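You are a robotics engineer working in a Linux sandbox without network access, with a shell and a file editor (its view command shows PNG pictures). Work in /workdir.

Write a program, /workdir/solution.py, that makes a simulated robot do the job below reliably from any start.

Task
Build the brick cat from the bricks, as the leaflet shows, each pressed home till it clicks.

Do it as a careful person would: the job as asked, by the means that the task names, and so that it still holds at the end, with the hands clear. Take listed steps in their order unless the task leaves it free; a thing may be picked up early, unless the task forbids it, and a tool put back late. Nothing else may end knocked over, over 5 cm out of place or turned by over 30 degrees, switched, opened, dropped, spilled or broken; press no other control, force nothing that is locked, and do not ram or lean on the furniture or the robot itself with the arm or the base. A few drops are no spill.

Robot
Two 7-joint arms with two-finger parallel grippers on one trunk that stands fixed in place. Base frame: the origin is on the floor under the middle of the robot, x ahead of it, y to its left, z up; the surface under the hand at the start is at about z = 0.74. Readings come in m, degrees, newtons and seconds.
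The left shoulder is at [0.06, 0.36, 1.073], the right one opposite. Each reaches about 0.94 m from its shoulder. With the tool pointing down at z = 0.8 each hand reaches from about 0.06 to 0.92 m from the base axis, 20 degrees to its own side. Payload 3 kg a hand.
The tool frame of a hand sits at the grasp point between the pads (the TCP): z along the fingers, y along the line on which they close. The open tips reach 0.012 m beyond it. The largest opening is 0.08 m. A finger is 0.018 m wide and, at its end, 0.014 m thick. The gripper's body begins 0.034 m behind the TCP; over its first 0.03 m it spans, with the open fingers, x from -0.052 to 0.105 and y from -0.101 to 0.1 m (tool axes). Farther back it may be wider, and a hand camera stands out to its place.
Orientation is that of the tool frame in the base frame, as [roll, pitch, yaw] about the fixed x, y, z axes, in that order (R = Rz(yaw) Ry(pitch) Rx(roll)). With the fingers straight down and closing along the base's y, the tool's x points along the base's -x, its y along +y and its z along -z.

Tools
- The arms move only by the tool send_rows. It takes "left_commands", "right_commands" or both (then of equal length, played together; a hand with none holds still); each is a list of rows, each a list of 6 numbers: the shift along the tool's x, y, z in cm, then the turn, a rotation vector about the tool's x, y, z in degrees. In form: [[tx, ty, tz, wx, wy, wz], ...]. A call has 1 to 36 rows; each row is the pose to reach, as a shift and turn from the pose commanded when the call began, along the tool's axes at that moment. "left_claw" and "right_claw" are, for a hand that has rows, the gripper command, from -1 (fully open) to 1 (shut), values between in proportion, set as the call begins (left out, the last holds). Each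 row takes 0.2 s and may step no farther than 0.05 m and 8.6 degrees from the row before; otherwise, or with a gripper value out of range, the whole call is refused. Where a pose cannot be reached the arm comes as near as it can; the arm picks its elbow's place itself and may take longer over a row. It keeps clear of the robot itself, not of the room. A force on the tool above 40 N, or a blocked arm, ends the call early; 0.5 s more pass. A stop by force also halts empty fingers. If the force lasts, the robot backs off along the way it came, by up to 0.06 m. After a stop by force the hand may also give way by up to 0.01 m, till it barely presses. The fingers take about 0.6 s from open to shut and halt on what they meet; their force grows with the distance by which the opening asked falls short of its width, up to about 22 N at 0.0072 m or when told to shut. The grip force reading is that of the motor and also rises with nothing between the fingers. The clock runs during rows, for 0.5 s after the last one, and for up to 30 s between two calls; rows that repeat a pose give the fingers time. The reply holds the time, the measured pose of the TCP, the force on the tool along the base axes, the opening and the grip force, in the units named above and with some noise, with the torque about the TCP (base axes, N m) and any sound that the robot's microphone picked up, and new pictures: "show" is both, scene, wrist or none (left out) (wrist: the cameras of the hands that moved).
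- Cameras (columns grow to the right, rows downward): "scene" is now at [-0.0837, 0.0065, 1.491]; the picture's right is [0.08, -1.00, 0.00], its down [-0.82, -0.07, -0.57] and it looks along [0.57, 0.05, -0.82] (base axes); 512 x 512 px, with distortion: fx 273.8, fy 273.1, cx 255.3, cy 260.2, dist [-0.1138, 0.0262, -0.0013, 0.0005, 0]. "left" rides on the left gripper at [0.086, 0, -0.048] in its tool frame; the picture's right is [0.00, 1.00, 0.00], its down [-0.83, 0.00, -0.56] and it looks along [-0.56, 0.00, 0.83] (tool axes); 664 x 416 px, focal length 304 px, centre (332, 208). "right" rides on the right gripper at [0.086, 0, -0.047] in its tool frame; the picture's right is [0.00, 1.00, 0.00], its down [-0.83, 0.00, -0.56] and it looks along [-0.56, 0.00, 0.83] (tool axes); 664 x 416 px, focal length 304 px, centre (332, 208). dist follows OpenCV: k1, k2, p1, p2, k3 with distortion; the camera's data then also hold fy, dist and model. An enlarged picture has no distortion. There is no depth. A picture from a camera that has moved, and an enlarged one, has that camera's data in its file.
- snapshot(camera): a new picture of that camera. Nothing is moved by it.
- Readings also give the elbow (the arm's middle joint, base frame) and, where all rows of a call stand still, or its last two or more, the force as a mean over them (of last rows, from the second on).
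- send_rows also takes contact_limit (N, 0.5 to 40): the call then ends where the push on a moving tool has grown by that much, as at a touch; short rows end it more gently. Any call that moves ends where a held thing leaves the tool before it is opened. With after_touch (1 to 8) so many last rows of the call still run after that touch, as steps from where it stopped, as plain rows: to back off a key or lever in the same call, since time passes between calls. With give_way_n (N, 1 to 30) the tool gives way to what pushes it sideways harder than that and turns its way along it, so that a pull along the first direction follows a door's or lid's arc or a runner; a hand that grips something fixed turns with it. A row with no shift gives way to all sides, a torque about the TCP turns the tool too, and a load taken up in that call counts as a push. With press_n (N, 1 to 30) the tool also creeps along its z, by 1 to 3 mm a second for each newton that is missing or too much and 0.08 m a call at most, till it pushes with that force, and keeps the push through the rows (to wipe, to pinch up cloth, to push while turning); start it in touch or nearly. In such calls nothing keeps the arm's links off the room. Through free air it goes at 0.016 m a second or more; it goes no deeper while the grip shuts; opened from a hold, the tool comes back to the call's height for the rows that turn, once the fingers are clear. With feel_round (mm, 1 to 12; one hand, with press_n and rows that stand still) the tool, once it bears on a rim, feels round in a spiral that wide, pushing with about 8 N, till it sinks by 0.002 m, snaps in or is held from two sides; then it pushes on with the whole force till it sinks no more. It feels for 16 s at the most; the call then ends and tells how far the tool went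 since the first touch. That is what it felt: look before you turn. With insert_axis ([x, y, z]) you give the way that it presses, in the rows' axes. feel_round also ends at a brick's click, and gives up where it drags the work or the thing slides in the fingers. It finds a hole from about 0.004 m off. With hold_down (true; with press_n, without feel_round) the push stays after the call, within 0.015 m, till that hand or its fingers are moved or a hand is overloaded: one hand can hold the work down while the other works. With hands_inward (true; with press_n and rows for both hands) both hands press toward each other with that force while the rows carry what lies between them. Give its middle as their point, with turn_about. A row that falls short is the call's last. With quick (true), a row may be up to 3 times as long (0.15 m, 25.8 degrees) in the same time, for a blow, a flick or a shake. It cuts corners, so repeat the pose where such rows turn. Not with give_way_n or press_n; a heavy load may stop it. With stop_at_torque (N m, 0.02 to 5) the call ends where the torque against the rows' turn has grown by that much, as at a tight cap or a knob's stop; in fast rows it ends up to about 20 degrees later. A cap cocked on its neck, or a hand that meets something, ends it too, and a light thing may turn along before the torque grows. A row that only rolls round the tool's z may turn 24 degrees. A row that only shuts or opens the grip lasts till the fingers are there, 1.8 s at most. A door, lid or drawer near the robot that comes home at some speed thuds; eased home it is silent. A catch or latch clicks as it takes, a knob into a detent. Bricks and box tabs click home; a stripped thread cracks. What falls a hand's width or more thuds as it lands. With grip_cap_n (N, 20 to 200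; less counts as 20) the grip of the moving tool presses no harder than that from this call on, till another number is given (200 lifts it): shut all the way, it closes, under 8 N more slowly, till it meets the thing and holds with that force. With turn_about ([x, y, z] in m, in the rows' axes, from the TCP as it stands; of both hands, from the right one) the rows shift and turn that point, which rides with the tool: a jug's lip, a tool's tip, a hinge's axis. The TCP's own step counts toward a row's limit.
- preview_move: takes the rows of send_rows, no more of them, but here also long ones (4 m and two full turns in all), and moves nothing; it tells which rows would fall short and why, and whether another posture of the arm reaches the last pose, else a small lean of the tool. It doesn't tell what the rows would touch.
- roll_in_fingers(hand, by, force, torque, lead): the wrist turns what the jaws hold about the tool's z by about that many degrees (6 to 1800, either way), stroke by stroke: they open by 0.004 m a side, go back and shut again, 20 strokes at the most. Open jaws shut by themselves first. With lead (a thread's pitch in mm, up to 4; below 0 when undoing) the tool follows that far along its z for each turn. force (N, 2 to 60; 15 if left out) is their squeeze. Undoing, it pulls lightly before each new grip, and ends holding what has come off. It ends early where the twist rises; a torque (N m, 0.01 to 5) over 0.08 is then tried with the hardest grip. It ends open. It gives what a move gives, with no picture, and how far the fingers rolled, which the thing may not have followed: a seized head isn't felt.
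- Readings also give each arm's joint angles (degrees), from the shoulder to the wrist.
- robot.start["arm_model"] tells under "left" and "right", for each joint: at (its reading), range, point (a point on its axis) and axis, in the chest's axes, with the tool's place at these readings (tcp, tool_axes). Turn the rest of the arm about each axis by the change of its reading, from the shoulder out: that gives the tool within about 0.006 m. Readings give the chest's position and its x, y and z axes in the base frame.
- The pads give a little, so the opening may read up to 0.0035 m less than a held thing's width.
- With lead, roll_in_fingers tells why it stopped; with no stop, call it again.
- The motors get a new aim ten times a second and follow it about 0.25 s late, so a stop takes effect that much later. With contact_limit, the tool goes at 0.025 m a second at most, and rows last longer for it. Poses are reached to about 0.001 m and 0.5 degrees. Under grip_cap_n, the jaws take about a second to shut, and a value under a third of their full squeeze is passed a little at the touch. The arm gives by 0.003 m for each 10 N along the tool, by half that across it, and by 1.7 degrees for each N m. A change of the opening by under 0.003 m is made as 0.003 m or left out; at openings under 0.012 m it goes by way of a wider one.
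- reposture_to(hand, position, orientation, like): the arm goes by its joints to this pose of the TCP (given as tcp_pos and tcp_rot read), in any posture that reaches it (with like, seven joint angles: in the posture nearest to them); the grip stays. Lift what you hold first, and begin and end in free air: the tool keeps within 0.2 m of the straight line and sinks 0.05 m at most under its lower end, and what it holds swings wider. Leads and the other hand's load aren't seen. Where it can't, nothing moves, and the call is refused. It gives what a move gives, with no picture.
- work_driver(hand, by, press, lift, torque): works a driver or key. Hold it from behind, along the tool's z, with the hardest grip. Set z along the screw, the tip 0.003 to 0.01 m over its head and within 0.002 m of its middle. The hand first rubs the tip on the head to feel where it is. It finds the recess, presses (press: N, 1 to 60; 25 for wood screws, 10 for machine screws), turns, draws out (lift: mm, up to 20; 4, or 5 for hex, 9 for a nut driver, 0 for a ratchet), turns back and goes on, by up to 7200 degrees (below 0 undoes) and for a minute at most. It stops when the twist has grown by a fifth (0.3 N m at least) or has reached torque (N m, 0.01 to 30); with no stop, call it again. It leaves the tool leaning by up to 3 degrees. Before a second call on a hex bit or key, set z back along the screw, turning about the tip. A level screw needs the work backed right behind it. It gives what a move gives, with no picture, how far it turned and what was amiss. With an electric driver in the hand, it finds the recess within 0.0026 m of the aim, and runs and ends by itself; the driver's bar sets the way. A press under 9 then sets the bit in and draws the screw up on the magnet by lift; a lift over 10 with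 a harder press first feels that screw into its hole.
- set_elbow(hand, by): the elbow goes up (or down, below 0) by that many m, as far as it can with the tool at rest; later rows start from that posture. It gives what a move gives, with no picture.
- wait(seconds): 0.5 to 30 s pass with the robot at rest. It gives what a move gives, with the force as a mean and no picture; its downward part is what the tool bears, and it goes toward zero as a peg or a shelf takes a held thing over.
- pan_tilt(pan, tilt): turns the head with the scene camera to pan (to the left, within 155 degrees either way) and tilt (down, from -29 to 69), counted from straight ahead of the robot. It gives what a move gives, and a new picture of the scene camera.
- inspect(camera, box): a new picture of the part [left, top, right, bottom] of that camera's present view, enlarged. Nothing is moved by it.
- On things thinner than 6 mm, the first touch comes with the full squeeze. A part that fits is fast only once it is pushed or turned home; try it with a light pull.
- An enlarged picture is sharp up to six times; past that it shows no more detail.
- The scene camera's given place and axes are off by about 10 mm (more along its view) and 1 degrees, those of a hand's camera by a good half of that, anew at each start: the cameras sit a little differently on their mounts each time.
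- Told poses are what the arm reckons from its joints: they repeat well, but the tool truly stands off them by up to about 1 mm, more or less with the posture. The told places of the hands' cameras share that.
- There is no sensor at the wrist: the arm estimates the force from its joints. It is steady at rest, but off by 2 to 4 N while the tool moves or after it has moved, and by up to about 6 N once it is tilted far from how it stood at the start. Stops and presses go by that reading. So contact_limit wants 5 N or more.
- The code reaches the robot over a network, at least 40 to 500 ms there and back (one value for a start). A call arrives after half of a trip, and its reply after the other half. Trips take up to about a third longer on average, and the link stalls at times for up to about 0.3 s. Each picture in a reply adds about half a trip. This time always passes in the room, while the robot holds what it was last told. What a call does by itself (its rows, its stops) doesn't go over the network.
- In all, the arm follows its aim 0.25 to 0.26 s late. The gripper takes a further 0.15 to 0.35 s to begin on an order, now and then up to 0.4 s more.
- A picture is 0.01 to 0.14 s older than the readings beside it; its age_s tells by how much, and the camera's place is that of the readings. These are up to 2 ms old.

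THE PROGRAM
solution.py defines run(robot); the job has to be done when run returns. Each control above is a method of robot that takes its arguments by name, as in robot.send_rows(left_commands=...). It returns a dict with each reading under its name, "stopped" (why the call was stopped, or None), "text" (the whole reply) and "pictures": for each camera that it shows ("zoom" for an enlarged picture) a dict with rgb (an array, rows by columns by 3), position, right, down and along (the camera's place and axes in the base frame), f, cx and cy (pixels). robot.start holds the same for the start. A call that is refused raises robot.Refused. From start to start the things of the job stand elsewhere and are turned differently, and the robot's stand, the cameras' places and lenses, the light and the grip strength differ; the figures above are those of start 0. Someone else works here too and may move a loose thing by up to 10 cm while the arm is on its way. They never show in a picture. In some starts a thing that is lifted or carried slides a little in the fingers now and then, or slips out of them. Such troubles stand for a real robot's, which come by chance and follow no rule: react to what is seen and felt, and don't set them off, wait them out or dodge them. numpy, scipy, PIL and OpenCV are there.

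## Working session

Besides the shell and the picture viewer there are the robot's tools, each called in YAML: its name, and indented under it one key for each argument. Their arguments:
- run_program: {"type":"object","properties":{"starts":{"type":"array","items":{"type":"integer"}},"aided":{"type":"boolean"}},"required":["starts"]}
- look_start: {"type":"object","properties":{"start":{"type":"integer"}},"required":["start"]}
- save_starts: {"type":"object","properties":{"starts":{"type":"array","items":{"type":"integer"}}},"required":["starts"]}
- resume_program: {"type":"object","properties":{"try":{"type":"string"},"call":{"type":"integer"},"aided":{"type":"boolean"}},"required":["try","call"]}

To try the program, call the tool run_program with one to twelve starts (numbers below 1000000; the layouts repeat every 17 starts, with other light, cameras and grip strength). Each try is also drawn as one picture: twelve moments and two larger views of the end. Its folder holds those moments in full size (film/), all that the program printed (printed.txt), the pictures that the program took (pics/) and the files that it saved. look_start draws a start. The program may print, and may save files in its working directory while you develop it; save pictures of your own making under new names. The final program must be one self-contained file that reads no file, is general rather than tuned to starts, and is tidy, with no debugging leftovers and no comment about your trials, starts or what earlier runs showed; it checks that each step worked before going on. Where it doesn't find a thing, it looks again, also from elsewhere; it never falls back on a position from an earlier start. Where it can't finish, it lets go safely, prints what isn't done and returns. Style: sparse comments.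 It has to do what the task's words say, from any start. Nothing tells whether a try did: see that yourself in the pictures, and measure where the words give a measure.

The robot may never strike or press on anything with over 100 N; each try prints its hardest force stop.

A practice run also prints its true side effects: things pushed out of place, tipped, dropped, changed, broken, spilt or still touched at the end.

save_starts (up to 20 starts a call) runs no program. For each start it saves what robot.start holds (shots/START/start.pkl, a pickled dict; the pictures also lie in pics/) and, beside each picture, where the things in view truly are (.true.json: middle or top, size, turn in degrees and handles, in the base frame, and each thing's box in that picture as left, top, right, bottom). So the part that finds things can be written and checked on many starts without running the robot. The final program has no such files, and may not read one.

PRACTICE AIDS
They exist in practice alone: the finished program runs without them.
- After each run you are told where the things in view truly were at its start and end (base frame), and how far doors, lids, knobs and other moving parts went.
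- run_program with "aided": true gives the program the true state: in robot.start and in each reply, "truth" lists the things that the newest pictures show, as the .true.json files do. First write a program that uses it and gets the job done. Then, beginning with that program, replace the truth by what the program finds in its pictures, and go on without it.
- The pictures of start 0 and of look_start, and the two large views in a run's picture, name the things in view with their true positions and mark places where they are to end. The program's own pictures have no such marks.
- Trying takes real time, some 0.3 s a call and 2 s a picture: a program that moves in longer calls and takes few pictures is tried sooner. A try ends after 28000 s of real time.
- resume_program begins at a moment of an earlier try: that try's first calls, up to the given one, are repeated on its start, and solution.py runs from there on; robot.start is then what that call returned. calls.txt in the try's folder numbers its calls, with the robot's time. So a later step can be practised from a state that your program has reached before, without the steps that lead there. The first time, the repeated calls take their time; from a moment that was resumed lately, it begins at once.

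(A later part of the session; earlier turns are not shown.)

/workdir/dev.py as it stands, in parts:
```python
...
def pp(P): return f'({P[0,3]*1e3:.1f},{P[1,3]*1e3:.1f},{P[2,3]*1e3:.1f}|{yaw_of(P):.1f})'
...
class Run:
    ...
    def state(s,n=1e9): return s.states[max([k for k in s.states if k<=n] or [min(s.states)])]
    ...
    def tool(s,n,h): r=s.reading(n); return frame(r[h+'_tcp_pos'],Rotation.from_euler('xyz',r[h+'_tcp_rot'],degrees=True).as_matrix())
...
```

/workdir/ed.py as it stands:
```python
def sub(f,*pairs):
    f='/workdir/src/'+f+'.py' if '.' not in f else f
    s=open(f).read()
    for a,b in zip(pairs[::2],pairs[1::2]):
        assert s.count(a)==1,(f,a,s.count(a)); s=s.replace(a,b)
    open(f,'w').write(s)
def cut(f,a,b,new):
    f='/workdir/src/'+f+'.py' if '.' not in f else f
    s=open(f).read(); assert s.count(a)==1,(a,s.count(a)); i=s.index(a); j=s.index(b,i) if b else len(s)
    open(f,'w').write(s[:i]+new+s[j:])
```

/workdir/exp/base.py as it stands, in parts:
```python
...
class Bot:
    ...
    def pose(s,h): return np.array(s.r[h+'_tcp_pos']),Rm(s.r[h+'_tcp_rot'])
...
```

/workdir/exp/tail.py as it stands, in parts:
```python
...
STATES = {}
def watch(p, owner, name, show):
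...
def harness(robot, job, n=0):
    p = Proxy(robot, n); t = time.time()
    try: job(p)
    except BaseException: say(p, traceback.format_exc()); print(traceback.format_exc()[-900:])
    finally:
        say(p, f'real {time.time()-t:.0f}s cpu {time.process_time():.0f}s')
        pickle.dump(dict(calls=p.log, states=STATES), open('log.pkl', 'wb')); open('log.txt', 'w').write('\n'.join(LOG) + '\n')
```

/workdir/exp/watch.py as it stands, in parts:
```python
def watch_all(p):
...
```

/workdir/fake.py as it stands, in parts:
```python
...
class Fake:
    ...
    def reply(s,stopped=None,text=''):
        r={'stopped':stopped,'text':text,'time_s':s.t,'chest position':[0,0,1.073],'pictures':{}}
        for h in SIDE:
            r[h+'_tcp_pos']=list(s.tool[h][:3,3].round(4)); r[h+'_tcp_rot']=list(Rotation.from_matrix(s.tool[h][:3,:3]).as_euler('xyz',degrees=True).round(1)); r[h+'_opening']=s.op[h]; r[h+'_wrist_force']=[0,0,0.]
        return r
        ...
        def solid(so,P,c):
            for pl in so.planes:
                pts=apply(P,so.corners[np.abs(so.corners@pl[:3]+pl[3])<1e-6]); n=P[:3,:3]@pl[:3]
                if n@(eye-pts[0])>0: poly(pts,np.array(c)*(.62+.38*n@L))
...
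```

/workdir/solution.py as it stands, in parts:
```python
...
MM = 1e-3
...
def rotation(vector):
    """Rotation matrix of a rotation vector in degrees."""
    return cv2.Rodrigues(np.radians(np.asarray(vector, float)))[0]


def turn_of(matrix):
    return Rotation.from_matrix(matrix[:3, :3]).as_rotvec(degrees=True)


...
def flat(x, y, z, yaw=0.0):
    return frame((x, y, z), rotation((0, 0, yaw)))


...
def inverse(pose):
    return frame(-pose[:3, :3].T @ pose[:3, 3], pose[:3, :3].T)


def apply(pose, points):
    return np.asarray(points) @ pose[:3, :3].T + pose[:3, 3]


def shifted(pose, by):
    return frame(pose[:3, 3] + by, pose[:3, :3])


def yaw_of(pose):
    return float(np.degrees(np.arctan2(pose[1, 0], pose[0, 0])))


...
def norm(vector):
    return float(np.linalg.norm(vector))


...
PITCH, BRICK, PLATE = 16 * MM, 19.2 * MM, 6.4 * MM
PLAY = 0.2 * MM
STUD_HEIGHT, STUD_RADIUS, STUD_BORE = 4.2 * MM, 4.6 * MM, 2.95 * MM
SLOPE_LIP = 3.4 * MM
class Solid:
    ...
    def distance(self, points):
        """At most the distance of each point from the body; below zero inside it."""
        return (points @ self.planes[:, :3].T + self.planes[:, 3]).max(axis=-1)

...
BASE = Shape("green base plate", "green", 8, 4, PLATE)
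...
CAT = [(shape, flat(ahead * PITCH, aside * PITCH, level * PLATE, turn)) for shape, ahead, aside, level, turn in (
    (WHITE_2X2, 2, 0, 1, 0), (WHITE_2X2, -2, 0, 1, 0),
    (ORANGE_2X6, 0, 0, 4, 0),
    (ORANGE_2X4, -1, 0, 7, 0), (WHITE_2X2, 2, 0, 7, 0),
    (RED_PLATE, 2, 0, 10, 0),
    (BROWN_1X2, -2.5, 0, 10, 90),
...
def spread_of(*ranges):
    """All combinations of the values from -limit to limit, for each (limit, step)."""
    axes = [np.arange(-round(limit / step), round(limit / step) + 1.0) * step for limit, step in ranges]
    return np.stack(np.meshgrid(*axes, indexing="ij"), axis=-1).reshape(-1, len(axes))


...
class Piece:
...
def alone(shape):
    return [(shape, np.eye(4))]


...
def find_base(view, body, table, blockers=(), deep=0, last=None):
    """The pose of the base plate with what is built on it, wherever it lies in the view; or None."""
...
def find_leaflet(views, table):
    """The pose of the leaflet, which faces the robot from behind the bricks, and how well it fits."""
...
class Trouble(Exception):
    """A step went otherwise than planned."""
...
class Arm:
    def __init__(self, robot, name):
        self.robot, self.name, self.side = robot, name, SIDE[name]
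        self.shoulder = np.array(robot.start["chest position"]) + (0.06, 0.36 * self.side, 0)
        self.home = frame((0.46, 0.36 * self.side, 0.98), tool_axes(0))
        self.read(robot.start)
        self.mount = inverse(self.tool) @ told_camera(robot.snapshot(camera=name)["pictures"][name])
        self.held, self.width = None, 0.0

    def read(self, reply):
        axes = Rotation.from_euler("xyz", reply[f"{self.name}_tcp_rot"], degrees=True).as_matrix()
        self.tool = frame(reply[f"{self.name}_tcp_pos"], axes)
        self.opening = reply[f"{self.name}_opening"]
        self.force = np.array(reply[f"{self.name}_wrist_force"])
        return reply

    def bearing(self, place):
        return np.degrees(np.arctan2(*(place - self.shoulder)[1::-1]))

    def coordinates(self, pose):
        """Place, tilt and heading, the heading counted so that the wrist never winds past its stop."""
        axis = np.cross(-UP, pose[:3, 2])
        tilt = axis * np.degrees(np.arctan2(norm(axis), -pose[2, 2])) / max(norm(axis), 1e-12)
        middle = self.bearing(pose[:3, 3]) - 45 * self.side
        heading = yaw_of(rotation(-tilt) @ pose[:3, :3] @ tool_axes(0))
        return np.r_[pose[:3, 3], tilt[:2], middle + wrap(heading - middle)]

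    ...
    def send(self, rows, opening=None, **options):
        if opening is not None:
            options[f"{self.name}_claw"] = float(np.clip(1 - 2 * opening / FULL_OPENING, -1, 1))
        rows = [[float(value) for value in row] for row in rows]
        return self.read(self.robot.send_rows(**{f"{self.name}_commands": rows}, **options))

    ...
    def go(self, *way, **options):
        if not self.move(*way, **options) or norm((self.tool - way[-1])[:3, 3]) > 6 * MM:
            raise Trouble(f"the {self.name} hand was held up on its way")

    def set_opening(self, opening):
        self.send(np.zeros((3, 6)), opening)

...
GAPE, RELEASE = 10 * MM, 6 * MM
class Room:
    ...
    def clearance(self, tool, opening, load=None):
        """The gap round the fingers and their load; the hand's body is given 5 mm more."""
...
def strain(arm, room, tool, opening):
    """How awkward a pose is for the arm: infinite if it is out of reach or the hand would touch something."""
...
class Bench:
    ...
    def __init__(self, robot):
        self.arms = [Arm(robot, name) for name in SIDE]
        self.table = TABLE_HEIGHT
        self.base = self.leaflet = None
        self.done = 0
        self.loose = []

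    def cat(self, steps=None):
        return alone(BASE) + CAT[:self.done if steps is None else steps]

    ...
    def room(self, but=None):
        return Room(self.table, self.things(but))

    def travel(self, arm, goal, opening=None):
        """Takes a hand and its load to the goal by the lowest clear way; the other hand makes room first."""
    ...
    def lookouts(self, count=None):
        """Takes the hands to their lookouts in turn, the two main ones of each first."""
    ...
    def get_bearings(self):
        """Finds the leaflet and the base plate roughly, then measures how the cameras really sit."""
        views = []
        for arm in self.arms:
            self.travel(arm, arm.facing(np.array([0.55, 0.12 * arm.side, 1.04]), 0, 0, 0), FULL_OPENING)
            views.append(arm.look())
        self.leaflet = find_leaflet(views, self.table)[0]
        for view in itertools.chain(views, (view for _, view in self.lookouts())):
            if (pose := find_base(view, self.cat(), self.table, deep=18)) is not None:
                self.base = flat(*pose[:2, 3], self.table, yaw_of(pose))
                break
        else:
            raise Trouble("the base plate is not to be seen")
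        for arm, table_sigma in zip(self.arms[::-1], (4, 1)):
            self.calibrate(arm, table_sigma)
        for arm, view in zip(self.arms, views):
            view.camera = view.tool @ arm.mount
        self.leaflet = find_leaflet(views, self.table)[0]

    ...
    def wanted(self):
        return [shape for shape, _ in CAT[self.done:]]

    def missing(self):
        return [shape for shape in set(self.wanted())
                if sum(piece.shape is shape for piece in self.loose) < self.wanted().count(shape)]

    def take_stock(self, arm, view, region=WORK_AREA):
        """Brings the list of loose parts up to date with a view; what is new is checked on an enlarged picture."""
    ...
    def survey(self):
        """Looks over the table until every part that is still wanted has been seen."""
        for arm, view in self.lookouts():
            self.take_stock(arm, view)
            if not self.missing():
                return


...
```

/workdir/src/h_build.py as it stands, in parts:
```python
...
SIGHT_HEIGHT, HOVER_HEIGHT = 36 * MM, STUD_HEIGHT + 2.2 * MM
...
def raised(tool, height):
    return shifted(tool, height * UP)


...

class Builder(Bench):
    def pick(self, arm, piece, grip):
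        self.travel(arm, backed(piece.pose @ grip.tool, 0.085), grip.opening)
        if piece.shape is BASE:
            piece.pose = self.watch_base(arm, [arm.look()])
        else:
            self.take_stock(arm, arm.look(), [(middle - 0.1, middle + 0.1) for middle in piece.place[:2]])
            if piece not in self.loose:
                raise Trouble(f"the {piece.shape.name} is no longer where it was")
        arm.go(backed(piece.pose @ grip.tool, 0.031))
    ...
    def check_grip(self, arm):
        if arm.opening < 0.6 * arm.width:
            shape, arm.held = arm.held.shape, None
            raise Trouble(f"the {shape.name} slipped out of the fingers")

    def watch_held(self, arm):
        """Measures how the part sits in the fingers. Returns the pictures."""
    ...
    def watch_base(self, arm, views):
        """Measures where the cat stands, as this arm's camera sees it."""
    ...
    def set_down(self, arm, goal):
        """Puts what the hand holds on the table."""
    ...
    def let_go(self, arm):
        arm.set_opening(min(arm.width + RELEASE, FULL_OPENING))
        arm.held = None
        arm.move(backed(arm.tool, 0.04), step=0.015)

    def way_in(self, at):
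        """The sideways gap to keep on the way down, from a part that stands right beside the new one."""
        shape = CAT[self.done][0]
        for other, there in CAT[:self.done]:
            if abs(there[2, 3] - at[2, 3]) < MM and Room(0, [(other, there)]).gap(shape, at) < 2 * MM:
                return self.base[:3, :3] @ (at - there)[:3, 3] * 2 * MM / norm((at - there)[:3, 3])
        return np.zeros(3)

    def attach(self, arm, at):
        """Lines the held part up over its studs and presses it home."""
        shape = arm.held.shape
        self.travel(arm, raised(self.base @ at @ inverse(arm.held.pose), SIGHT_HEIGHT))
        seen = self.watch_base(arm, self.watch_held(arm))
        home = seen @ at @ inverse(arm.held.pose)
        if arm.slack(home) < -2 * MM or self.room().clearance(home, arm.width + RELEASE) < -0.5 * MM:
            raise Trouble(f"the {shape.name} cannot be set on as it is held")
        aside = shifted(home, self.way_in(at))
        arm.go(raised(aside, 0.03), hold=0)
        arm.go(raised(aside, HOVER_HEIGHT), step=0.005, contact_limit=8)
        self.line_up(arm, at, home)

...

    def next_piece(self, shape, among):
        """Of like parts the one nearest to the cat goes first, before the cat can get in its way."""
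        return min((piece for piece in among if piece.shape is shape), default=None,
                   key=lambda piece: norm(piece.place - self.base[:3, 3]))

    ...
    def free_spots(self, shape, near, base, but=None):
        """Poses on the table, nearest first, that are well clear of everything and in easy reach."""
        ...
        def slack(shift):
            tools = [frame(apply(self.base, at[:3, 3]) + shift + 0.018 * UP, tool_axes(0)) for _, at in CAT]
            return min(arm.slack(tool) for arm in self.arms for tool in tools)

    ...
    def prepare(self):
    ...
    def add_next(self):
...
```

```bash
cd /workdir; python - <<'E'
from ed import *
sub('b_parts','PLAY = 0.2 * MM','PLAY = 0.25 * MM','4.2 * MM, 4.6 * MM, 2.95 * MM','4.2 * MM, 4.6 * MM, 2.9 * MM')
sub('e_arm','''        self.read(robot.start)
''','''        self.heard = ""
        self.read(robot.start)
''','''        self.force = np.array(reply[f"{self.name}_wrist_force"])
''','''        self.force = np.array(reply[f"{self.name}_wrist_force"])
        self.heard += str(reply.get("heard", ""))
''','''    def set_opening(self, opening):
''','''    def hover(self, pose):
        """Goes to a pose close by, and again if it lands too far aside."""
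        for _ in range(4):
            self.go(pose, step=0.005, hold=2)
            if norm((self.tool - pose)[:2, 3]) < 0.55 * MM:
                return

    def push(self, force, slant=0.2, rows=8):
        """Presses down. The arm gives outward under load, so the push is slanted inward."""
        way = self.tool[:3, :3].T @ rotation((0, 0, self.bearing(self.tool[:3, 3]))) @ (-slant, 0, -1)
        self.send(np.zeros((rows, 6)), press_n=force, insert_axis=(way / norm(way)).tolist())

    def ease_off(self):
        self.push(3, rows=6)

    def set_opening(self, opening):
''')
cut('h_build','    def attach(self, arm, at):','    def next_piece(','''    def sight(self, arm, at):
        """The tool pose at which the held part would be home, and the shift along the line of sight per height."""
        self.travel(arm, raised(self.base @ at @ inverse(arm.held.pose), SIGHT_HEIGHT))
        taken = arm.held.pose
        seen = self.watch_base(arm, self.watch_held(arm))
        home = seen @ at @ inverse(arm.held.pose)
        ray = arm.tool[:3, :3] @ (arm.held.pose - arm.mount)[:3, 3]
        ray /= ray[2]
        # One camera judges depth poorly; unless the part has slid, the heights known from taking it are better.
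        slide = norm(np.cross(arm.tool[:3, :3] @ (arm.held.pose - taken)[:3, 3], ray / norm(ray)))
        lower = seen[2, 3] - self.table + (arm.held.pose - taken)[2, 3]
        return shifted(home, -0.75 * np.exp(-(slide / (0.9 * MM)) ** 2) * np.clip(lower, -2 * MM, 2 * MM) * ray), ray

    def attach(self, arm, at):
        """Lines the held part up over its studs and presses it home."""
        shape = arm.held.shape
        for _ in range(3):
            home, ray = self.sight(arm, at)
            if arm.slack(home) < -2 * MM or self.room().clearance(home, arm.width + RELEASE) < -0.5 * MM:
                raise Trouble(f"the {shape.name} cannot be set on as it is held")
            aside = shifted(home, self.way_in(at))
            arm.go(raised(aside, 0.03), hold=0)
            arm.go(raised(aside, HOVER_HEIGHT), step=0.005, contact_limit=8)
            if self.seat(arm, home, ray):
                self.done += 1
                return self.let_go(arm)
            arm.go(raised(arm.tool, 0.02), step=0.005)
        raise Trouble(f"the {shape.name} does not go onto its studs")

    def seat(self, arm, home, ray):
        """Presses at the likeliest place that is left, until the part goes home with a click."""
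        force = 4 + 2.6 * studs_under(self.done)
        offsets = MM * spread_of((3, 0.3), (3, 0.3), (0, 1))
        odds, middle = np.ones(len(offsets)), np.zeros(3)
        inward = rotation((0, 0, arm.bearing(home[:3, 3]))) @ (-0.3 * MM, 0, 0)
        for attempt in range(6):
            likely = odds * np.exp(-0.5 * (((offsets - middle)[:, :2] / (0.8 * MM)) ** 2).sum(axis=1))
            arm.hover(raised(shifted(home, offsets[likely.argmax()] + inward), HOVER_HEIGHT))
            self.check_grip(arm)
            arm.heard = ""
            arm.push(7, slant=0)
            touch = (arm.tool - home)[:3, 3]
            if "click" not in arm.heard:
                arm.push(min(force * (1 + 0.05 * attempt), 30))
            if "click" not in arm.heard and (arm.tool - home)[2, 3] < touch[2] - MM:
                arm.push(min(1.3 * force, 30))
            gap = (arm.tool - home)[2, 3]
            arm.ease_off()
            if "click" in arm.heard and gap < 2.2 * MM:
                return True
            odds *= 1 - 0.85 * np.exp(-0.5 * (((offsets - touch)[:, :2] / (0.6 * MM)) ** 2).sum(axis=1))
            middle = 0.6 * np.clip(touch[2] - STUD_HEIGHT, -2 * MM, 2 * MM) * ray
            arm.go(raised(arm.tool, 4 * MM), hold=0)
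        return False

''')
sub('h_build','''class Builder(Bench):
''','''def studs_under(step):
    """How many studs the part of this step goes onto."""
    shape, at = CAT[step]
    studs = [apply(there, (*stud, other.top)) for other, there in alone(BASE) + CAT[:step] for stud in other.studs]
    return int((shape.solid.distance(apply(inverse(at), studs)) < 0).sum())


class Builder(Bench):
''')
s=open('src/h_build.py').read()
s+='''
    def free_hands(self):
        """Puts whatever a hand still holds back on the table."""
        for arm in self.arms:
            if arm.held and arm.opening < 0.6 * arm.width:
                arm.held = None
            if arm.held and arm.held.shape is BASE:
                self.let_go(arm)
            if arm.held:
                piece = Piece(arm.held.shape, arm.tool @ arm.held.pose)
                for spot in self.free_spots(piece.shape, piece.pose, self.base):
                    if strain(arm, self.room(), spot @ inverse(arm.held.pose), arm.width + RELEASE) < 3:
                        self.set_down(arm, spot)
                        break
                else:
                    raise Trouble(f"there is no room to put down the {piece.shape.name}")

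    def find_cat(self):
        for arm, view in self.lookouts():
            blockers = [(piece.shape, piece.pose) for piece in self.loose]
            if (pose := find_base(view, self.cat(), self.table, blockers, last=self.base)) is not None:
                self.base = flat(*pose[:2, 3], self.table, yaw_of(pose))
                return self.take_stock(arm, view)
        raise Trouble("the cat is not to be seen")

    def work(self):
        if not self.calibrated:
            self.get_bearings()
        else:
            self.free_hands()
            self.find_cat()
        if self.missing():
            self.survey()
        self.prepare()
        while self.done < len(CAT):
            self.add_next()

    def park(self):
        for arm in self.arms:
            self.travel(arm, arm.home)


def run(robot):
    builder = Builder(robot)
    setbacks = []
    while setbacks.count(builder.done) < 8:
        try:
            builder.work()
            break
        except (Trouble, robot.Refused) as trouble:
            print(f"Step {builder.done + 1}: {trouble}.")
            setbacks.append(builder.done)
    try:
        builder.free_hands()
        builder.park()
    except (Trouble, robot.Refused) as trouble:
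        print(f"While clearing the hands: {trouble}.")
    if builder.done < len(CAT):
        print("Not done: still to be put on are " + ", ".join(shape.name for shape in builder.wanted()) + ".")
    else:
        print("The cat is built.")
'''
open('src/h_build.py','w').write(s)
sub('g_table','''        self.done = 0
''','''        self.calibrated = False
        self.done = 0
''','''        self.leaflet = find_leaflet(views, self.table)[0]

    def calibrate''','''        self.leaflet = find_leaflet(views, self.table)[0]
        self.calibrated = True

    def calibrate''')
sub('fake.py','''        r={'stopped':stopped,'text':text,''','''        r={'stopped':stopped,'text':text,'heard':text[7:],''')
E
cat >> exp/watch.py <<'E'
    H = {}
    def sighted(r, b, arm, at): H['home'] = r[0]; STATES[p.n] = dict(state(b), home=r[0], ray=r[1], at=at, arm=arm.name); return f'home {pp(r[0])} slack {arm.slack(r[0])*1e3:.0f} heading {arm.coordinates(r[0])[5]:.0f}'
    watch(p, Builder, 'sight', sighted)
    off = lambda arm: (arm.tool - H.get('home', arm.tool))[:3, 3] / MM
    watch(p, Arm, 'hover', lambda r, arm, g: f'aim {(g - H["home"])[:2, 3] / MM} {off(arm)} {turn_of(inverse(H["home"]) @ arm.tool)} F {arm.force}')
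    watch(p, Arm, 'push', lambda r, arm, f: f'{f:.0f}N {off(arm)} F {arm.force} {arm.heard}')
    watch(p, Builder, 'work', lambda r, b: 'finished')
E
cat > exp/full.py <<'E'
real_run = run
def run(robot):
    def job(p):
        if 'WATCHED' not in globals(): globals()['WATCHED'] = 1; watch_all(p)
        real_run(p)
    harness(robot, job)
E
cat > mk.sh <<'E'
cd /workdir; cat src/*.py exp/tail.py exp/watch.py exp/${1:-full}.py > solution.py
E
sh mk.sh; python -c "
from dev import *
print([studs_under(i) for i in range(13)])"; timeout 500 python fake.py 0 seed=1 slide=.02 drop=.01 move=.2; tail -30 /tmp/fake0/log.txt | cut -c1-150
```

```text
[4, 4, 8, 8, 4, 4, 2, 4, 2, 4, 2, 2, 2]
[286]   servo [ 0.04 -0.02  0.15 -0.03 -0.02  0.11]
[288] refine 0s brown sloped brick x1 0.79
[288] watch_held 0s [ 5.19  0.27 20.21] [-0.19 -0.1 ] yaw 0.18
[288] refine 0s green base plate x12 0.90
[288] watch_base 0s (714.4,12.4,739.7|-93.1) [ 0.04 -0.05]
[288]   low-vs-high [ 0.11 -0.04 -0.02 -0.1  -0.24  0.13]
[289] send_rows ['heard: click']
[289]    {'press_n': 7} click [ 0.02 -0.14 -0.05] [-0.43  0.08 -0.19] [0. 0. 0.] 0.014600000000000002
[291] add_next 2s STATE done 12
[294] take_stock 1s 1 []
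[299] pick 1s left brown sloped brick (677.0,160.7,739.8|83.4) grip [-5.  0. 20.] [ 0.   -0.   83.43] op 0.014600000000000002 held [-4.8   0.   19.95]
[299] pick 1s STATE done 12
[302] refine 0s brown sloped brick x1 0.84
[302] watch_held 0s [-5.4  -0.1  20.01] [-0.23  0.14] yaw -0.34
[302] refine 0s green base plate x13 0.99
[302] watch_base 0s (713.9,12.4,739.8|-92.2) [ 0.05 -0.  ]
[305]   servo [ 0.05  0.4  -0.3   0.02  0.12 -0.  ]
[306]   servo [-0.37 -0.08 -0.11  0.02  0.02  0.1 ]
[307]   servo [-0.28 -0.29 -0.2  -0.08  0.02 -0.  ]
[308]   servo [-0.15  0.31  0.1   0.02  0.12 -0.  ]
[309]   servo [ 0.12 -0.4  -0.3   0.03  0.02 -0.1 ]
[311] refine 0s brown sloped brick x1 0.77
[311] watch_held 0s [-5.34 -0.12 19.99] [0.09 0.04] yaw -0.24
[311] refine 0s green base plate x13 0.94
[311] watch_base 0s (713.7,12.4,739.6|-92.1) [0.06 0.01]
[311]   low-vs-high [-0.1  -0.1   0.19  0.   -0.   -0.13]
[312] send_rows ['heard: click']
[312]    {'press_n': 7} click [-0.1   0.23  0.  ] [ 0.02 -0.28  0.1 ] [0. 0. 0.] 0.014600000000000002
[314] add_next 2s STATE done 13
[314] real 87s cpu 86s
```

```bash
cd /workdir; timeout -s INT 100 python fake.py 0 seed=1 slide=.02 drop=.01 move=.2; grep -v "refine\|STATE" /tmp/fake0/log.txt | tail -40 | cut -c1-150
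```

```text
Step 2: the white 2x2 brick has moved.
Step 2: the white 2x2 brick is no longer where it was.
Step 2: the white 2x2 brick has moved.
Step 2: the white 2x2 brick is no longer where it was.
Traceback (most recent call last):
  File "<string>", line 1376, in harness
  File "<string>", line 1407, in job
  File "<string>", line 1317, in run
  File "<string>", line 1366, in g
  File "<string>", line 1300, in work
  File "<string>", line 1292, in find_cat
  File "<string>", line 1366, in g
  File "<string>", line 997, in take_stock
  File "<string>", line 589, in find_pieces
  File "<string>", line 530, in stud_guesses
  File "<string>", line 517, in stud_map
  File "<string>", line 286, in normals
  File "<string>", line 263, in pixels
KeyboardInterrupt

== 0: built 1 calls 105 pics 47 sim 143s real 100s base moved 28 []
[81] work TROUBLE the white 2x2 brick has moved
[84] find_base 3s (714.4,13.6,739.5|-92.2)
[84] take_stock 7s 12 []
[88] take_stock 3s 12 []
[88] pick TROUBLE the white 2x2 brick is no longer where it was
[88] pick TROUBLE the white 2x2 brick is no longer where it was
[88] add_next TROUBLE the white 2x2 brick is no longer where it was
[88] work TROUBLE the white 2x2 brick is no longer where it was
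[91] find_base 3s (714.4,13.6,739.5|-92.2)
[91] take_stock 7s 12 []
[93] take_stock 2s 12 []
[95] pick TROUBLE the white 2x2 brick has moved
[95] pick TROUBLE the white 2x2 brick has moved
[95] add_next TROUBLE the white 2x2 brick has moved
[95] work TROUBLE the white 2x2 brick has moved
[97] find_base 3s (714.4,13.6,739.5|-92.2)
[98] take_stock 7s 12 []
[102] take_stock 3s 12 []
[102] pick TROUBLE the white 2x2 brick is no longer where it was
[102] pick TROUBLE the white 2x2 brick is no longer where it was
[102] add_next TROUBLE the white 2x2 brick is no longer where it was
[102] work TROUBLE the white 2x2 brick is no longer where it was
[105] find_base 3s (714.4,12.9,739.5|-92.2)
[105] Traceback (most recent call last):
  File "<string>", line 1376, in harness
  File "<string>", line 1407, in job
  File "<string>", line 1317, in run
  File "<string>", line 1366, in g
  File "<string>", line 1300, in work
  File "<string>", line 1292, in find_cat
  File "<string>", line 1366, in g
  File "<string>", line 997, in take_stock
  File "<string>", line 589, in find_pieces
  File "<string>", line 530, in stud_guesses
  File "<string>", line 517, in stud_map
  File "<string>", line 286, in normals
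  File "<string>", line 263, in pixels
KeyboardInterrupt

[105] real 100s cpu 100s
```

run_program:
  starts: [17,39,3,7]

```text
start 17: the program ran to its end; ended at 576 s after 328 calls; force stops 0; side effects: none; picture: runs/018_start17/film.png
truly, at the start (base frame, m): green base plate middle [0.742, 0.012, 0.745], turned -93.0 degrees; white two-by-two brick middle [0.607, -0.114, 0.752], turned 96.0 degrees; white two-by-two brick middle [0.581, 0.075, 0.752], turned 66.0 degrees; orange two-by-six brick middle [0.787, -0.196, 0.752], turned 70.0 degrees; orange two-by-four brick middle [0.711, -0.271, 0.752], turned 79.0 degrees; white two-by-two brick middle [0.789, 0.192, 0.752], turned 101.0 degrees; red two-by-two building plate middle [0.735, 0.241, 0.745], turned 86.0 degrees; brown one-by-two brick middle [0.688, -0.137, 0.752], turned 78.0 degrees; orange two-by-three brick middle [0.835, 0.289, 0.752], turned 80.0 degrees; white one-by-two brick middle [0.597, 0.302, 0.752], turned 121.0 degrees; orange two-by-four brick middle [0.714, 0.325, 0.752], turned -99.0 degrees; pink one-by-two building tile middle [0.636, -0.257, 0.743], turned -81.0 degrees; brown one-by-two sloped brick middle [0.677, 0.161, 0.752], turned 83.0 degrees; brown one-by-two sloped brick middle [0.633, 0.119, 0.752], turned 112.0 degrees
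truly, at the end (base frame, m): green base plate middle [0.713, 0.015, 0.745], turned -93.0 degrees; white two-by-two brick middle [0.714, 0.047, 0.758], turned 87.0 degrees; white two-by-two brick middle [0.711, -0.017, 0.758], turned 87.0 degrees; orange two-by-six brick middle [0.713, 0.015, 0.777], turned 87.0 degrees; orange two-by-four brick middle [0.714, 0.031, 0.797], turned 87.0 degrees; white two-by-two brick middle [0.711, -0.017, 0.797], turned 88.0 degrees; red two-by-two building plate middle [0.711, -0.017, 0.809], turned 87.0 degrees; brown one-by-two brick middle [0.714, 0.055, 0.816], turned -3.0 degrees; orange two-by-three brick middle [0.711, -0.025, 0.822], turned 87.0 degrees; white one-by-two brick middle [0.714, 0.055, 0.835], turned 177.0 degrees; orange two-by-four brick middle [0.711, -0.017, 0.841], turned 178.0 degrees; pink one-by-two building tile middle [0.71, -0.041, 0.833], turned -2.0 degrees; brown one-by-two sloped brick middle [0.687, -0.016, 0.86], turned -92.0 degrees; brown one-by-two sloped brick middle [0.735, -0.018, 0.861], turned -92.0 degrees
The cat is built.

start 39: the program ran to its end; ended at 641 s after 360 calls; force stops 8, the hardest at 60 N; side effects: brick cat is still touched; brick cat is still touched; picture: runs/018_start39/film.png
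truly, at the start (base frame, m): green base plate middle [0.701, -0.032, 0.745], turned -108.0 degrees; white two-by-two brick middle [0.735, -0.147, 0.752], turned 106.0 degrees; white two-by-two brick middle [0.601, 0.071, 0.752], turned 63.0 degrees; orange two-by-six brick middle [0.788, -0.158, 0.752], turned 90.0 degrees; orange two-by-four brick middle [0.591, -0.242, 0.752], turned 111.0 degrees; white two-by-two brick middle [0.731, 0.162, 0.752], turned 80.0 degrees; red two-by-two building plate middle [0.796, 0.282, 0.745], turned 72.0 degrees; brown one-by-two brick middle [0.589, -0.084, 0.752], turned 84.0 degrees; orange two-by-three brick middle [0.85, 0.249, 0.752], turned 85.0 degrees; white one-by-two brick middle [0.563, 0.221, 0.752], turned 97.0 degrees; orange two-by-four brick middle [0.727, 0.289, 0.752], turned -92.0 degrees; pink one-by-two building tile middle [0.578, -0.173, 0.743], turned -85.0 degrees; brown one-by-two sloped brick middle [0.652, 0.125, 0.752], turned 84.0 degrees; brown one-by-two sloped brick middle [0.791, 0.187, 0.752], turned 75.0 degrees
truly, at the end (base frame, m): green base plate middle [0.622, -0.094, 0.745], turned -137.0 degrees; white two-by-two brick middle [0.599, -0.116, 0.759], turned 43.0 degrees; orange two-by-six brick middle [0.623, -0.095, 0.778], turned 43.0 degrees; orange two-by-four brick middle [0.636, -0.085, 0.797], turned 43.0 degrees; white two-by-two brick middle [0.601, -0.119, 0.799], turned 43.0 degrees; red two-by-two building plate middle [0.602, -0.12, 0.811], turned 133.0 degrees; brown one-by-two brick middle [0.654, -0.07, 0.817], turned 133.0 degrees; orange two-by-three brick middle [0.598, -0.127, 0.824], turned 43.0 degrees; white one-by-two brick middle [0.655, -0.071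, 0.836], turned 133.0 degrees; orange two-by-four brick middle [0.606, -0.124, 0.843], turned -47.0 degrees; pink one-by-two building tile middle [0.587, -0.139, 0.834], turned -47.0 degrees; brown one-by-two sloped brick middle [0.623, -0.143, 0.859], turned -138.0 degrees; brown one-by-two sloped brick middle [0.791, 0.187, 0.752], turned 75.0 degrees; leaflet middle [1.012, -0.05, 0.873], turned -78.0 degrees
Step 12: the cat is not where it was.
Step 12: the left hand was held up on its way.
Step 12: the left hand was held up on its way.
Step 12: the left hand was held up on its way.
Step 12: the left hand was held up on its way.
Step 12: the left hand was held up on its way.
Step 12: the left hand was held up on its way.
Step 12: the left hand was held up on its way.
While clearing the hands: the left hand was held up on its way.
Not done: still to be put on are brown sloped brick, brown sloped brick.

start 3: the program ran to its end; ended at 785 s after 401 calls; force stops 0; side effects: none; picture: runs/018_start3/film.png
truly, at the start (base frame, m): green base plate middle [0.67, -0.034, 0.745], turned -108.0 degrees; white two-by-two brick middle [0.758, -0.031, 0.752], turned 128.0 degrees; white two-by-two brick middle [0.749, 0.151, 0.752], turned 85.0 degrees; orange two-by-six brick middle [0.777, -0.234, 0.752], turned 97.0 degrees; orange two-by-four brick middle [0.702, -0.224, 0.752], turned 86.0 degrees; white two-by-two brick middle [0.745, 0.237, 0.752], turned 73.0 degrees; red two-by-two building plate middle [0.78, 0.3, 0.745], turned 75.0 degrees; brown one-by-two brick middle [0.677, -0.141, 0.752], turned 103.0 degrees; orange two-by-three brick middle [0.889, 0.239, 0.752], turned 123.0 degrees; white one-by-two brick middle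 [0.591, 0.23, 0.752], turned 67.0 degrees; orange two-by-four brick middle [0.714, 0.311, 0.752], turned -99.0 degrees; pink one-by-two building tile middle [0.761, -0.105, 0.743], turned -81.0 degrees; brown one-by-two sloped brick middle [0.605, 0.148, 0.752], turned 82.0 degrees; brown one-by-two sloped brick middle [0.648, 0.184, 0.752], turned 103.0 degrees; leaflet middle [0.978, -0.079, 0.873], turned -76.0 degrees
truly, at the end (base frame, m): green base plate middle [0.672, -0.031, 0.745], turned -109.0 degrees; white two-by-two brick middle [0.662, -0.061, 0.758], turned 161.0 degrees; white two-by-two brick middle [0.683, -0.001, 0.758], turned 71.0 degrees; orange two-by-six brick middle [0.672, -0.031, 0.777], turned 71.0 degrees; orange two-by-four brick middle [0.678, -0.016, 0.797], turned 71.0 degrees; white two-by-two brick middle [0.662, -0.061, 0.797], turned 71.0 degrees; red two-by-two building plate middle [0.662, -0.061, 0.809], turned 71.0 degrees; brown one-by-two brick middle [0.686, 0.007, 0.816], turned 161.0 degrees; orange two-by-three brick middle [0.659, -0.069, 0.822], turned 71.0 degrees; white one-by-two brick middle [0.686, 0.007, 0.835], turned -19.0 degrees; orange two-by-four brick middle [0.662, -0.061, 0.841], turned -19.0 degrees; pink one-by-two building tile middle [0.654, -0.084, 0.833], turned 161.0 degrees; brown one-by-two sloped brick middle [0.685, -0.069, 0.861], turned -109.0 degrees; brown one-by-two sloped brick middle [0.639, -0.054, 0.861], turned -109.0 degrees
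The cat is built.

start 7: the program ran to its end; ended at 448 s after 174 calls; force stops 0; side effects: none; picture: runs/018_start7/film.png
truly, at the start (base frame, m): green base plate middle [0.745, -0.017, 0.745], turned -109.0 degrees; white two-by-two brick middle [0.603, -0.145, 0.752], turned 122.0 degrees; white two-by-two brick middle [0.602, 0.203, 0.752], turned 121.0 degrees; orange two-by-six brick middle [0.785, -0.153, 0.752], turned 66.0 degrees; orange two-by-four brick middle [0.76, -0.263, 0.752], turned 106.0 degrees; white two-by-two brick middle [0.72, 0.177, 0.752], turned 73.0 degrees; red two-by-two building plate middle [0.774, 0.291, 0.745], turned 99.0 degrees; brown one-by-two brick middle [0.605, -0.088, 0.752], turned 106.0 degrees; orange two-by-three brick middle [0.899, 0.291, 0.752], turned 112.0 degrees; white one-by-two brick middle [0.795, 0.199, 0.752], turned 129.0 degrees; orange two-by-four brick middle [0.709, 0.271, 0.752], turned -94.0 degrees; pink one-by-two building tile middle [0.553, -0.207, 0.743], turned -99.0 degrees; brown one-by-two sloped brick middle [0.562, 0.121, 0.752], turned 108.0 degrees; brown one-by-two sloped brick middle [0.635, 0.146, 0.752], turned 96.0 degrees; leaflet middle [0.992, -0.067, 0.873], turned -73.0 degrees
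truly, at the end (base frame, m): green base plate middle [0.73, 0.17, 0.755], turned -108.0 degrees; white two-by-two brick middle [0.603, -0.145, 0.752], turned 122.0 degrees; white two-by-two brick middle [0.602, 0.203, 0.752], turned 121.0 degrees; orange two-by-six brick middle [0.785, -0.153, 0.752], turned 66.0 degrees; orange two-by-four brick middle [0.76, -0.263, 0.752], turned 106.0 degrees; white two-by-two brick middle [0.72, 0.139, 0.765], turned 72.0 degrees; red two-by-two building plate middle [0.774, 0.291, 0.745], turned 99.0 degrees; brown one-by-two brick middle [0.605, -0.088, 0.752], turned 106.0 degrees; orange two-by-three brick middle [0.781, 0.36, 0.752], turned 172.0 degrees; white one-by-two brick middle [0.795, 0.199, 0.752], turned 129.0 degrees; orange two-by-four brick middle [0.71, 0.272, 0.752], turned -93.0 degrees; pink one-by-two building tile middle [0.553, -0.207, 0.743], turned -99.0 degrees; brown one-by-two sloped brick middle [0.562, 0.121, 0.752], turned 108.0 degrees; brown one-by-two sloped brick middle [0.635, 0.146, 0.752], turned 96.0 degrees
Step 1: the cat is not where it was.
Step 1: the white 2x2 brick cannot be reached.
Step 1: the white 2x2 brick cannot be reached.
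Step 1: the white 2x2 brick cannot be reached.
Step 1: the white 2x2 brick cannot be reached.
Step 1: the white 2x2 brick cannot be reached.
Step 1: the white 2x2 brick cannot be reached.
Step 1: the white 2x2 brick cannot be reached.
Not done: still to be put on are white 2x2 brick, white 2x2 brick, orange 2x6 brick, orange 2x4 brick, white 2x2 brick, red 2x2 plate, brown 1x2 brick, orange 2x3 brick, white 1x2 brick, orange 2x4 brick, pink tile, brown sloped brick, brown sloped brick.
```

```bash
cd /workdir; cat > lg.sh <<'E'
# lg.sh RUN [from to] : filtered log
awk -v a=${2:-0} -v b=${3:-99999} '{n=substr($1,2)+0; if(n>=a&&n<=b) print}' /workdir/runs/$1/log.txt | grep -v "refine\|STATE\|find_leaf\|take_stock\|push 0s 3N\|push 1s 3N\|push 2s 3N\|push [3-9]s 3N\|send_rows \['heard: click'\]" | sed 's/  */ /g; s/\[ /[/g' | cut -c1-${W:-170}
E
tail -qn1 runs/018_*/log.txt; sh lg.sh 018_start7 0 110; sh lg.sh 018_start39 300
```

```text
[328] real 946s cpu 89s
[401] real 1357s cpu 107s
[360] real 1147s cpu 88s
[174] real 712s cpu 179s
[8] find_base 3s (739.5,-16.2,740.0|-109.1)
[10] find_base 2s (739.1,-17.2,743.9|-108.4)
[12] find_base 3s (742.2,-21.3,742.1|-107.6)
[14] find_base 1s (760.9,39.0,742.1|-107.3)
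[16] find_base 2s (762.4,46.7,742.1|-107.7)
[16] fit_mount 0s [42.21 -57.46 62.79 -0.26 -4.5 5.2 ] (747.4,13.6,659.6|-114.5) 31.03
[18] find_base 1s (752.6,46.4,743.9|-108.1)
[20] find_base 2s (754.6,40.8,742.1|-107.4)
[22] find_base 1s (760.9,42.2,742.1|-107.7)
[24] find_base 2s (762.3,45.6,742.1|-107.5)
[24] fit_mount 0s [5.71 1.36 3.7 -0.16 -0.74 0.25] (757.9,45.4,741.1|-108.1) 1.32
[27] find_base 2s (755.7,41.5,739.0|-108.1)
[29] find_base 2s (755.0,44.8,737.2|-109.0)
[31] find_base 2s (755.9,50.4,741.1|-108.9)
[33] find_base 2s (760.5,49.7,741.1|-108.5)
[33] fit_mount 0s [1.99 4.49 1.6 0.04 -0.15 -0.6 ] (758.1,45.5,740.8|-108.0) 0.93
[65] survey 156s orange 2x4 brick (709.9,272.0,740.8|86.6) 0.86; white 2x2 brick (601.3,203.1,740.8|31.1) 0.84; white 2x2 brick (720.8,177.8,740.8|73.3) 0.87; white 1x2 b
[72] pick 22s left orange 2x3 brick (898.5,291.6,740.8|111.7) grip [0. 0. 17.5] [8.13 -20.44 -158.31] op 0.0469 held [-6.39 0. 17.25]
[75] send_rows ["stopped in row 10 (left hand): the force on the tool changed by as much as was asked; the commanded pose now lies on the row's line, as far along as the 
[77] set_down 20s (780.0,360.0,740.8|171.5)
[79] watch_base 0s (758.2,45.4,740.9|-107.9) [0.11 0.06]
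[83] send_rows ["stopped in row 12 (left hand): the force on the tool changed by as much as was asked; the commanded pose now lies on the row's line, as far along as the 
[86] pick 23s left green base plate (758.1,45.1,740.9|-108.0) grip [0. 0. 13.] [0.11 0.06 -107.99] op 0.0623 held [-0.02 0. 11.83]
[90] shift_base 35s (723.1,24.5,740.8|-108.0)
[97] pick 20s left white 2x2 brick (720.3,177.9,740.8|73.3) grip [0. 0. 20.] [0. -0. 73.28] op 0.0306 held [-0.48 0. 19.49]
[100] watch_held 3s [-0.07 0.03 23.2 ] [-0.32 -0.17] yaw 0.03
[100] watch_base 0s (722.8,25.0,740.5|-108.0) [-0.08 0.04]
[100] sight 6s home (713.0,-5.4,770.2|-107.9) slack 45 heading 72
[103] hover 2s aim [-0.26 0.15] [0.27 0.15 6.72] [-0.02 -0.14 -0.15] F [0.5 2.7 0.4]
[104] push 4s 7N [1.07 -0.35 5.72] F [0.5 3.2 6.5] 
[105] push 4s 14N [0.77 -0.15 2.92] F [-2.6 4.1 15.7] click
[109] hover 4s aim [-0.56 -0.75] [-0.43 -0.95 6.22] [-0.02 -0.14 0.35] F [0.1 4.4 -0.4]
[110] push 3s 7N [0.07 -1.45 2.82] F [-0.7 3.7 6.2] 
[309] pick 21s left brown sloped brick (651.2,124.8,740.2|84.1) grip [-5. 0. 20.] [0. -0. -95.93] op 0.0148 held [5.85 0. 20.49]
[312] watch_held 3s [5.99 0.19 20.15] [-1.12 1.48] yaw -0.37
[312] watch_base 0s (701.9,-29.7,740.5|-107.3) [0.02 0.09]
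[312] sight 14s home (717.0,-62.4,869.6|-107.6) slack 20 heading 72
[315] hover 2s aim [-0.25 0.16] [0.04 -0.11 6.98] [0.03 0.01 0.09] F [-1. 0. 0.7]
[316] push 4s 7N [0.14 -0.51 0.08] F [-2.3 1.1 6.1] 
[317] push 6s 9N [0.24 -0.51 -0.02] F [-2. 0. 9.] 
[320] hover 3s aim [0.35 1.66] [0.64 2.09 6.98] [0.03 0.11 0.09] F [-0.8 -0.8 -1.7]
[321] push 6s 7N [0.64 1.69 -0.02] F [-0.9 0.4 6.4] 
[322] push 6s 10N [0.84 1.79 -0.12] F [-1.2 -0.2 10.5] 
[325] hover 2s aim [0.35 1.06] [0.04 0.69 6.48] [0.03 -0.08 0.19] F [-0.7 -0.3 -1.1]
[326] push 7s 7N [1.14 0.49 -0.12] F [-2.9 0.9 6.9] 
[327] push 5s 10N [1.14 0.69 -0.32] F [-2.4 0. 11.1] 
[330] hover 4s aim [-0.25 1.36] [-0.26 1.79 5.98] [0.22 0.41 -0.32] F [-0.5 -0.4 -2. ]
[331] push 6s 7N [0.44 1.89 -0.42] F [0.2 0. 5.8] 
[332] push 6s 11N [0.74 1.89 -0.52] F [-0.9 0.8 10.5] 
[338] hover 11s aim [-0.25 1.06] [0.64 1.19 5.58] [-0.38 0.01 -0.31] F [-1. -0.5 -1.2]
[339] push 6s 7N [0.64 0.89 -0.32] F [-0.2 0.8 5.4] 
[340] push 7s 11N [0.84 0.99 -0.52] F [-1.1 0.5 10. ] 
[344] hover 7s aim [-0.55 1.36] [-0.86 1.19 6.08] [0.13 -0.09 0.09] F [-0.3 -0.1 -1.7]
[345] push 7s 7N [-0.46 0.69 -0.32] F [-1.4 2.5 6.3] 
[346] push 7s 12N [-0.26 0.89 -0.52] F [-1.2 1.4 10.7] 
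[352] watch_held 4s [5.74 0.17 20.15] [0.15 0.19] yaw -0.63
[352] watch_base TROUBLE the cat is not where it was
[352] sight TROUBLE the cat is not where it was
[352] add_next TROUBLE the cat is not where it was
[352] work TROUBLE the cat is not where it was
[353] send_rows ['heard: pop, pop', 'stopped in row 8 (left hand): the force on the tool passed its limit at 53 N (the readings are from after the stop); the commanded po
[353] set_down TROUBLE the left hand was held up on its way
[353] work TROUBLE the left hand was held up on its way
[354] send_rows ['heard: pop, pop', 'stopped in row 4 (left hand): the force on the tool passed its limit at 56 N (the readings are from after the stop); the commanded po
[354] set_down TROUBLE the left hand was held up on its way
[354] work TROUBLE the left hand was held up on its way
[355] send_rows ['stopped in row 4 (left hand): the force on the tool passed its limit at 52 N (the readings are from after the stop); the commanded pose is now the measu
[355] set_down TROUBLE the left hand was held up on its way
[355] work TROUBLE the left hand was held up on its way
[356] send_rows ['stopped in row 4 (left hand): the force on the tool passed its limit at 44 N (the readings are from after the stop); the commanded pose is now the measu
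[356] set_down TROUBLE the left hand was held up on its way
[356] work TROUBLE the left hand was held up on its way
[357] send_rows ['heard: click, pop', 'stopped in row 4 (left hand): the force on the tool passed its limit at 44 N (the readings are from after the stop); the commanded 
[357] set_down TROUBLE the left hand was held up on its way
[357] work TROUBLE the left hand was held up on its way
[358] send_rows ['heard: pop', 'stopped in row 4 (left hand): the force on the tool passed its limit at 45 N (the readings are from after the stop); the commanded pose is
[358] set_down TROUBLE the left hand was held up on its way
[358] work TROUBLE the left hand was held up on its way
[359] send_rows ['stopped in row 4 (left hand): the force on the tool passed its limit at 55 N (the readings are from after the stop); the commanded pose is now the measu
[359] set_down TROUBLE the left hand was held up on its way
[359] work TROUBLE the left hand was held up on its way
[360] send_rows ['stopped in row 4 (left hand): the force on the tool passed its limit at 60 N (the readings are from after the stop); the commanded pose is now the measu
[360] set_down TROUBLE the left hand was held up on its way
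[360] real 1147s cpu 88s
```

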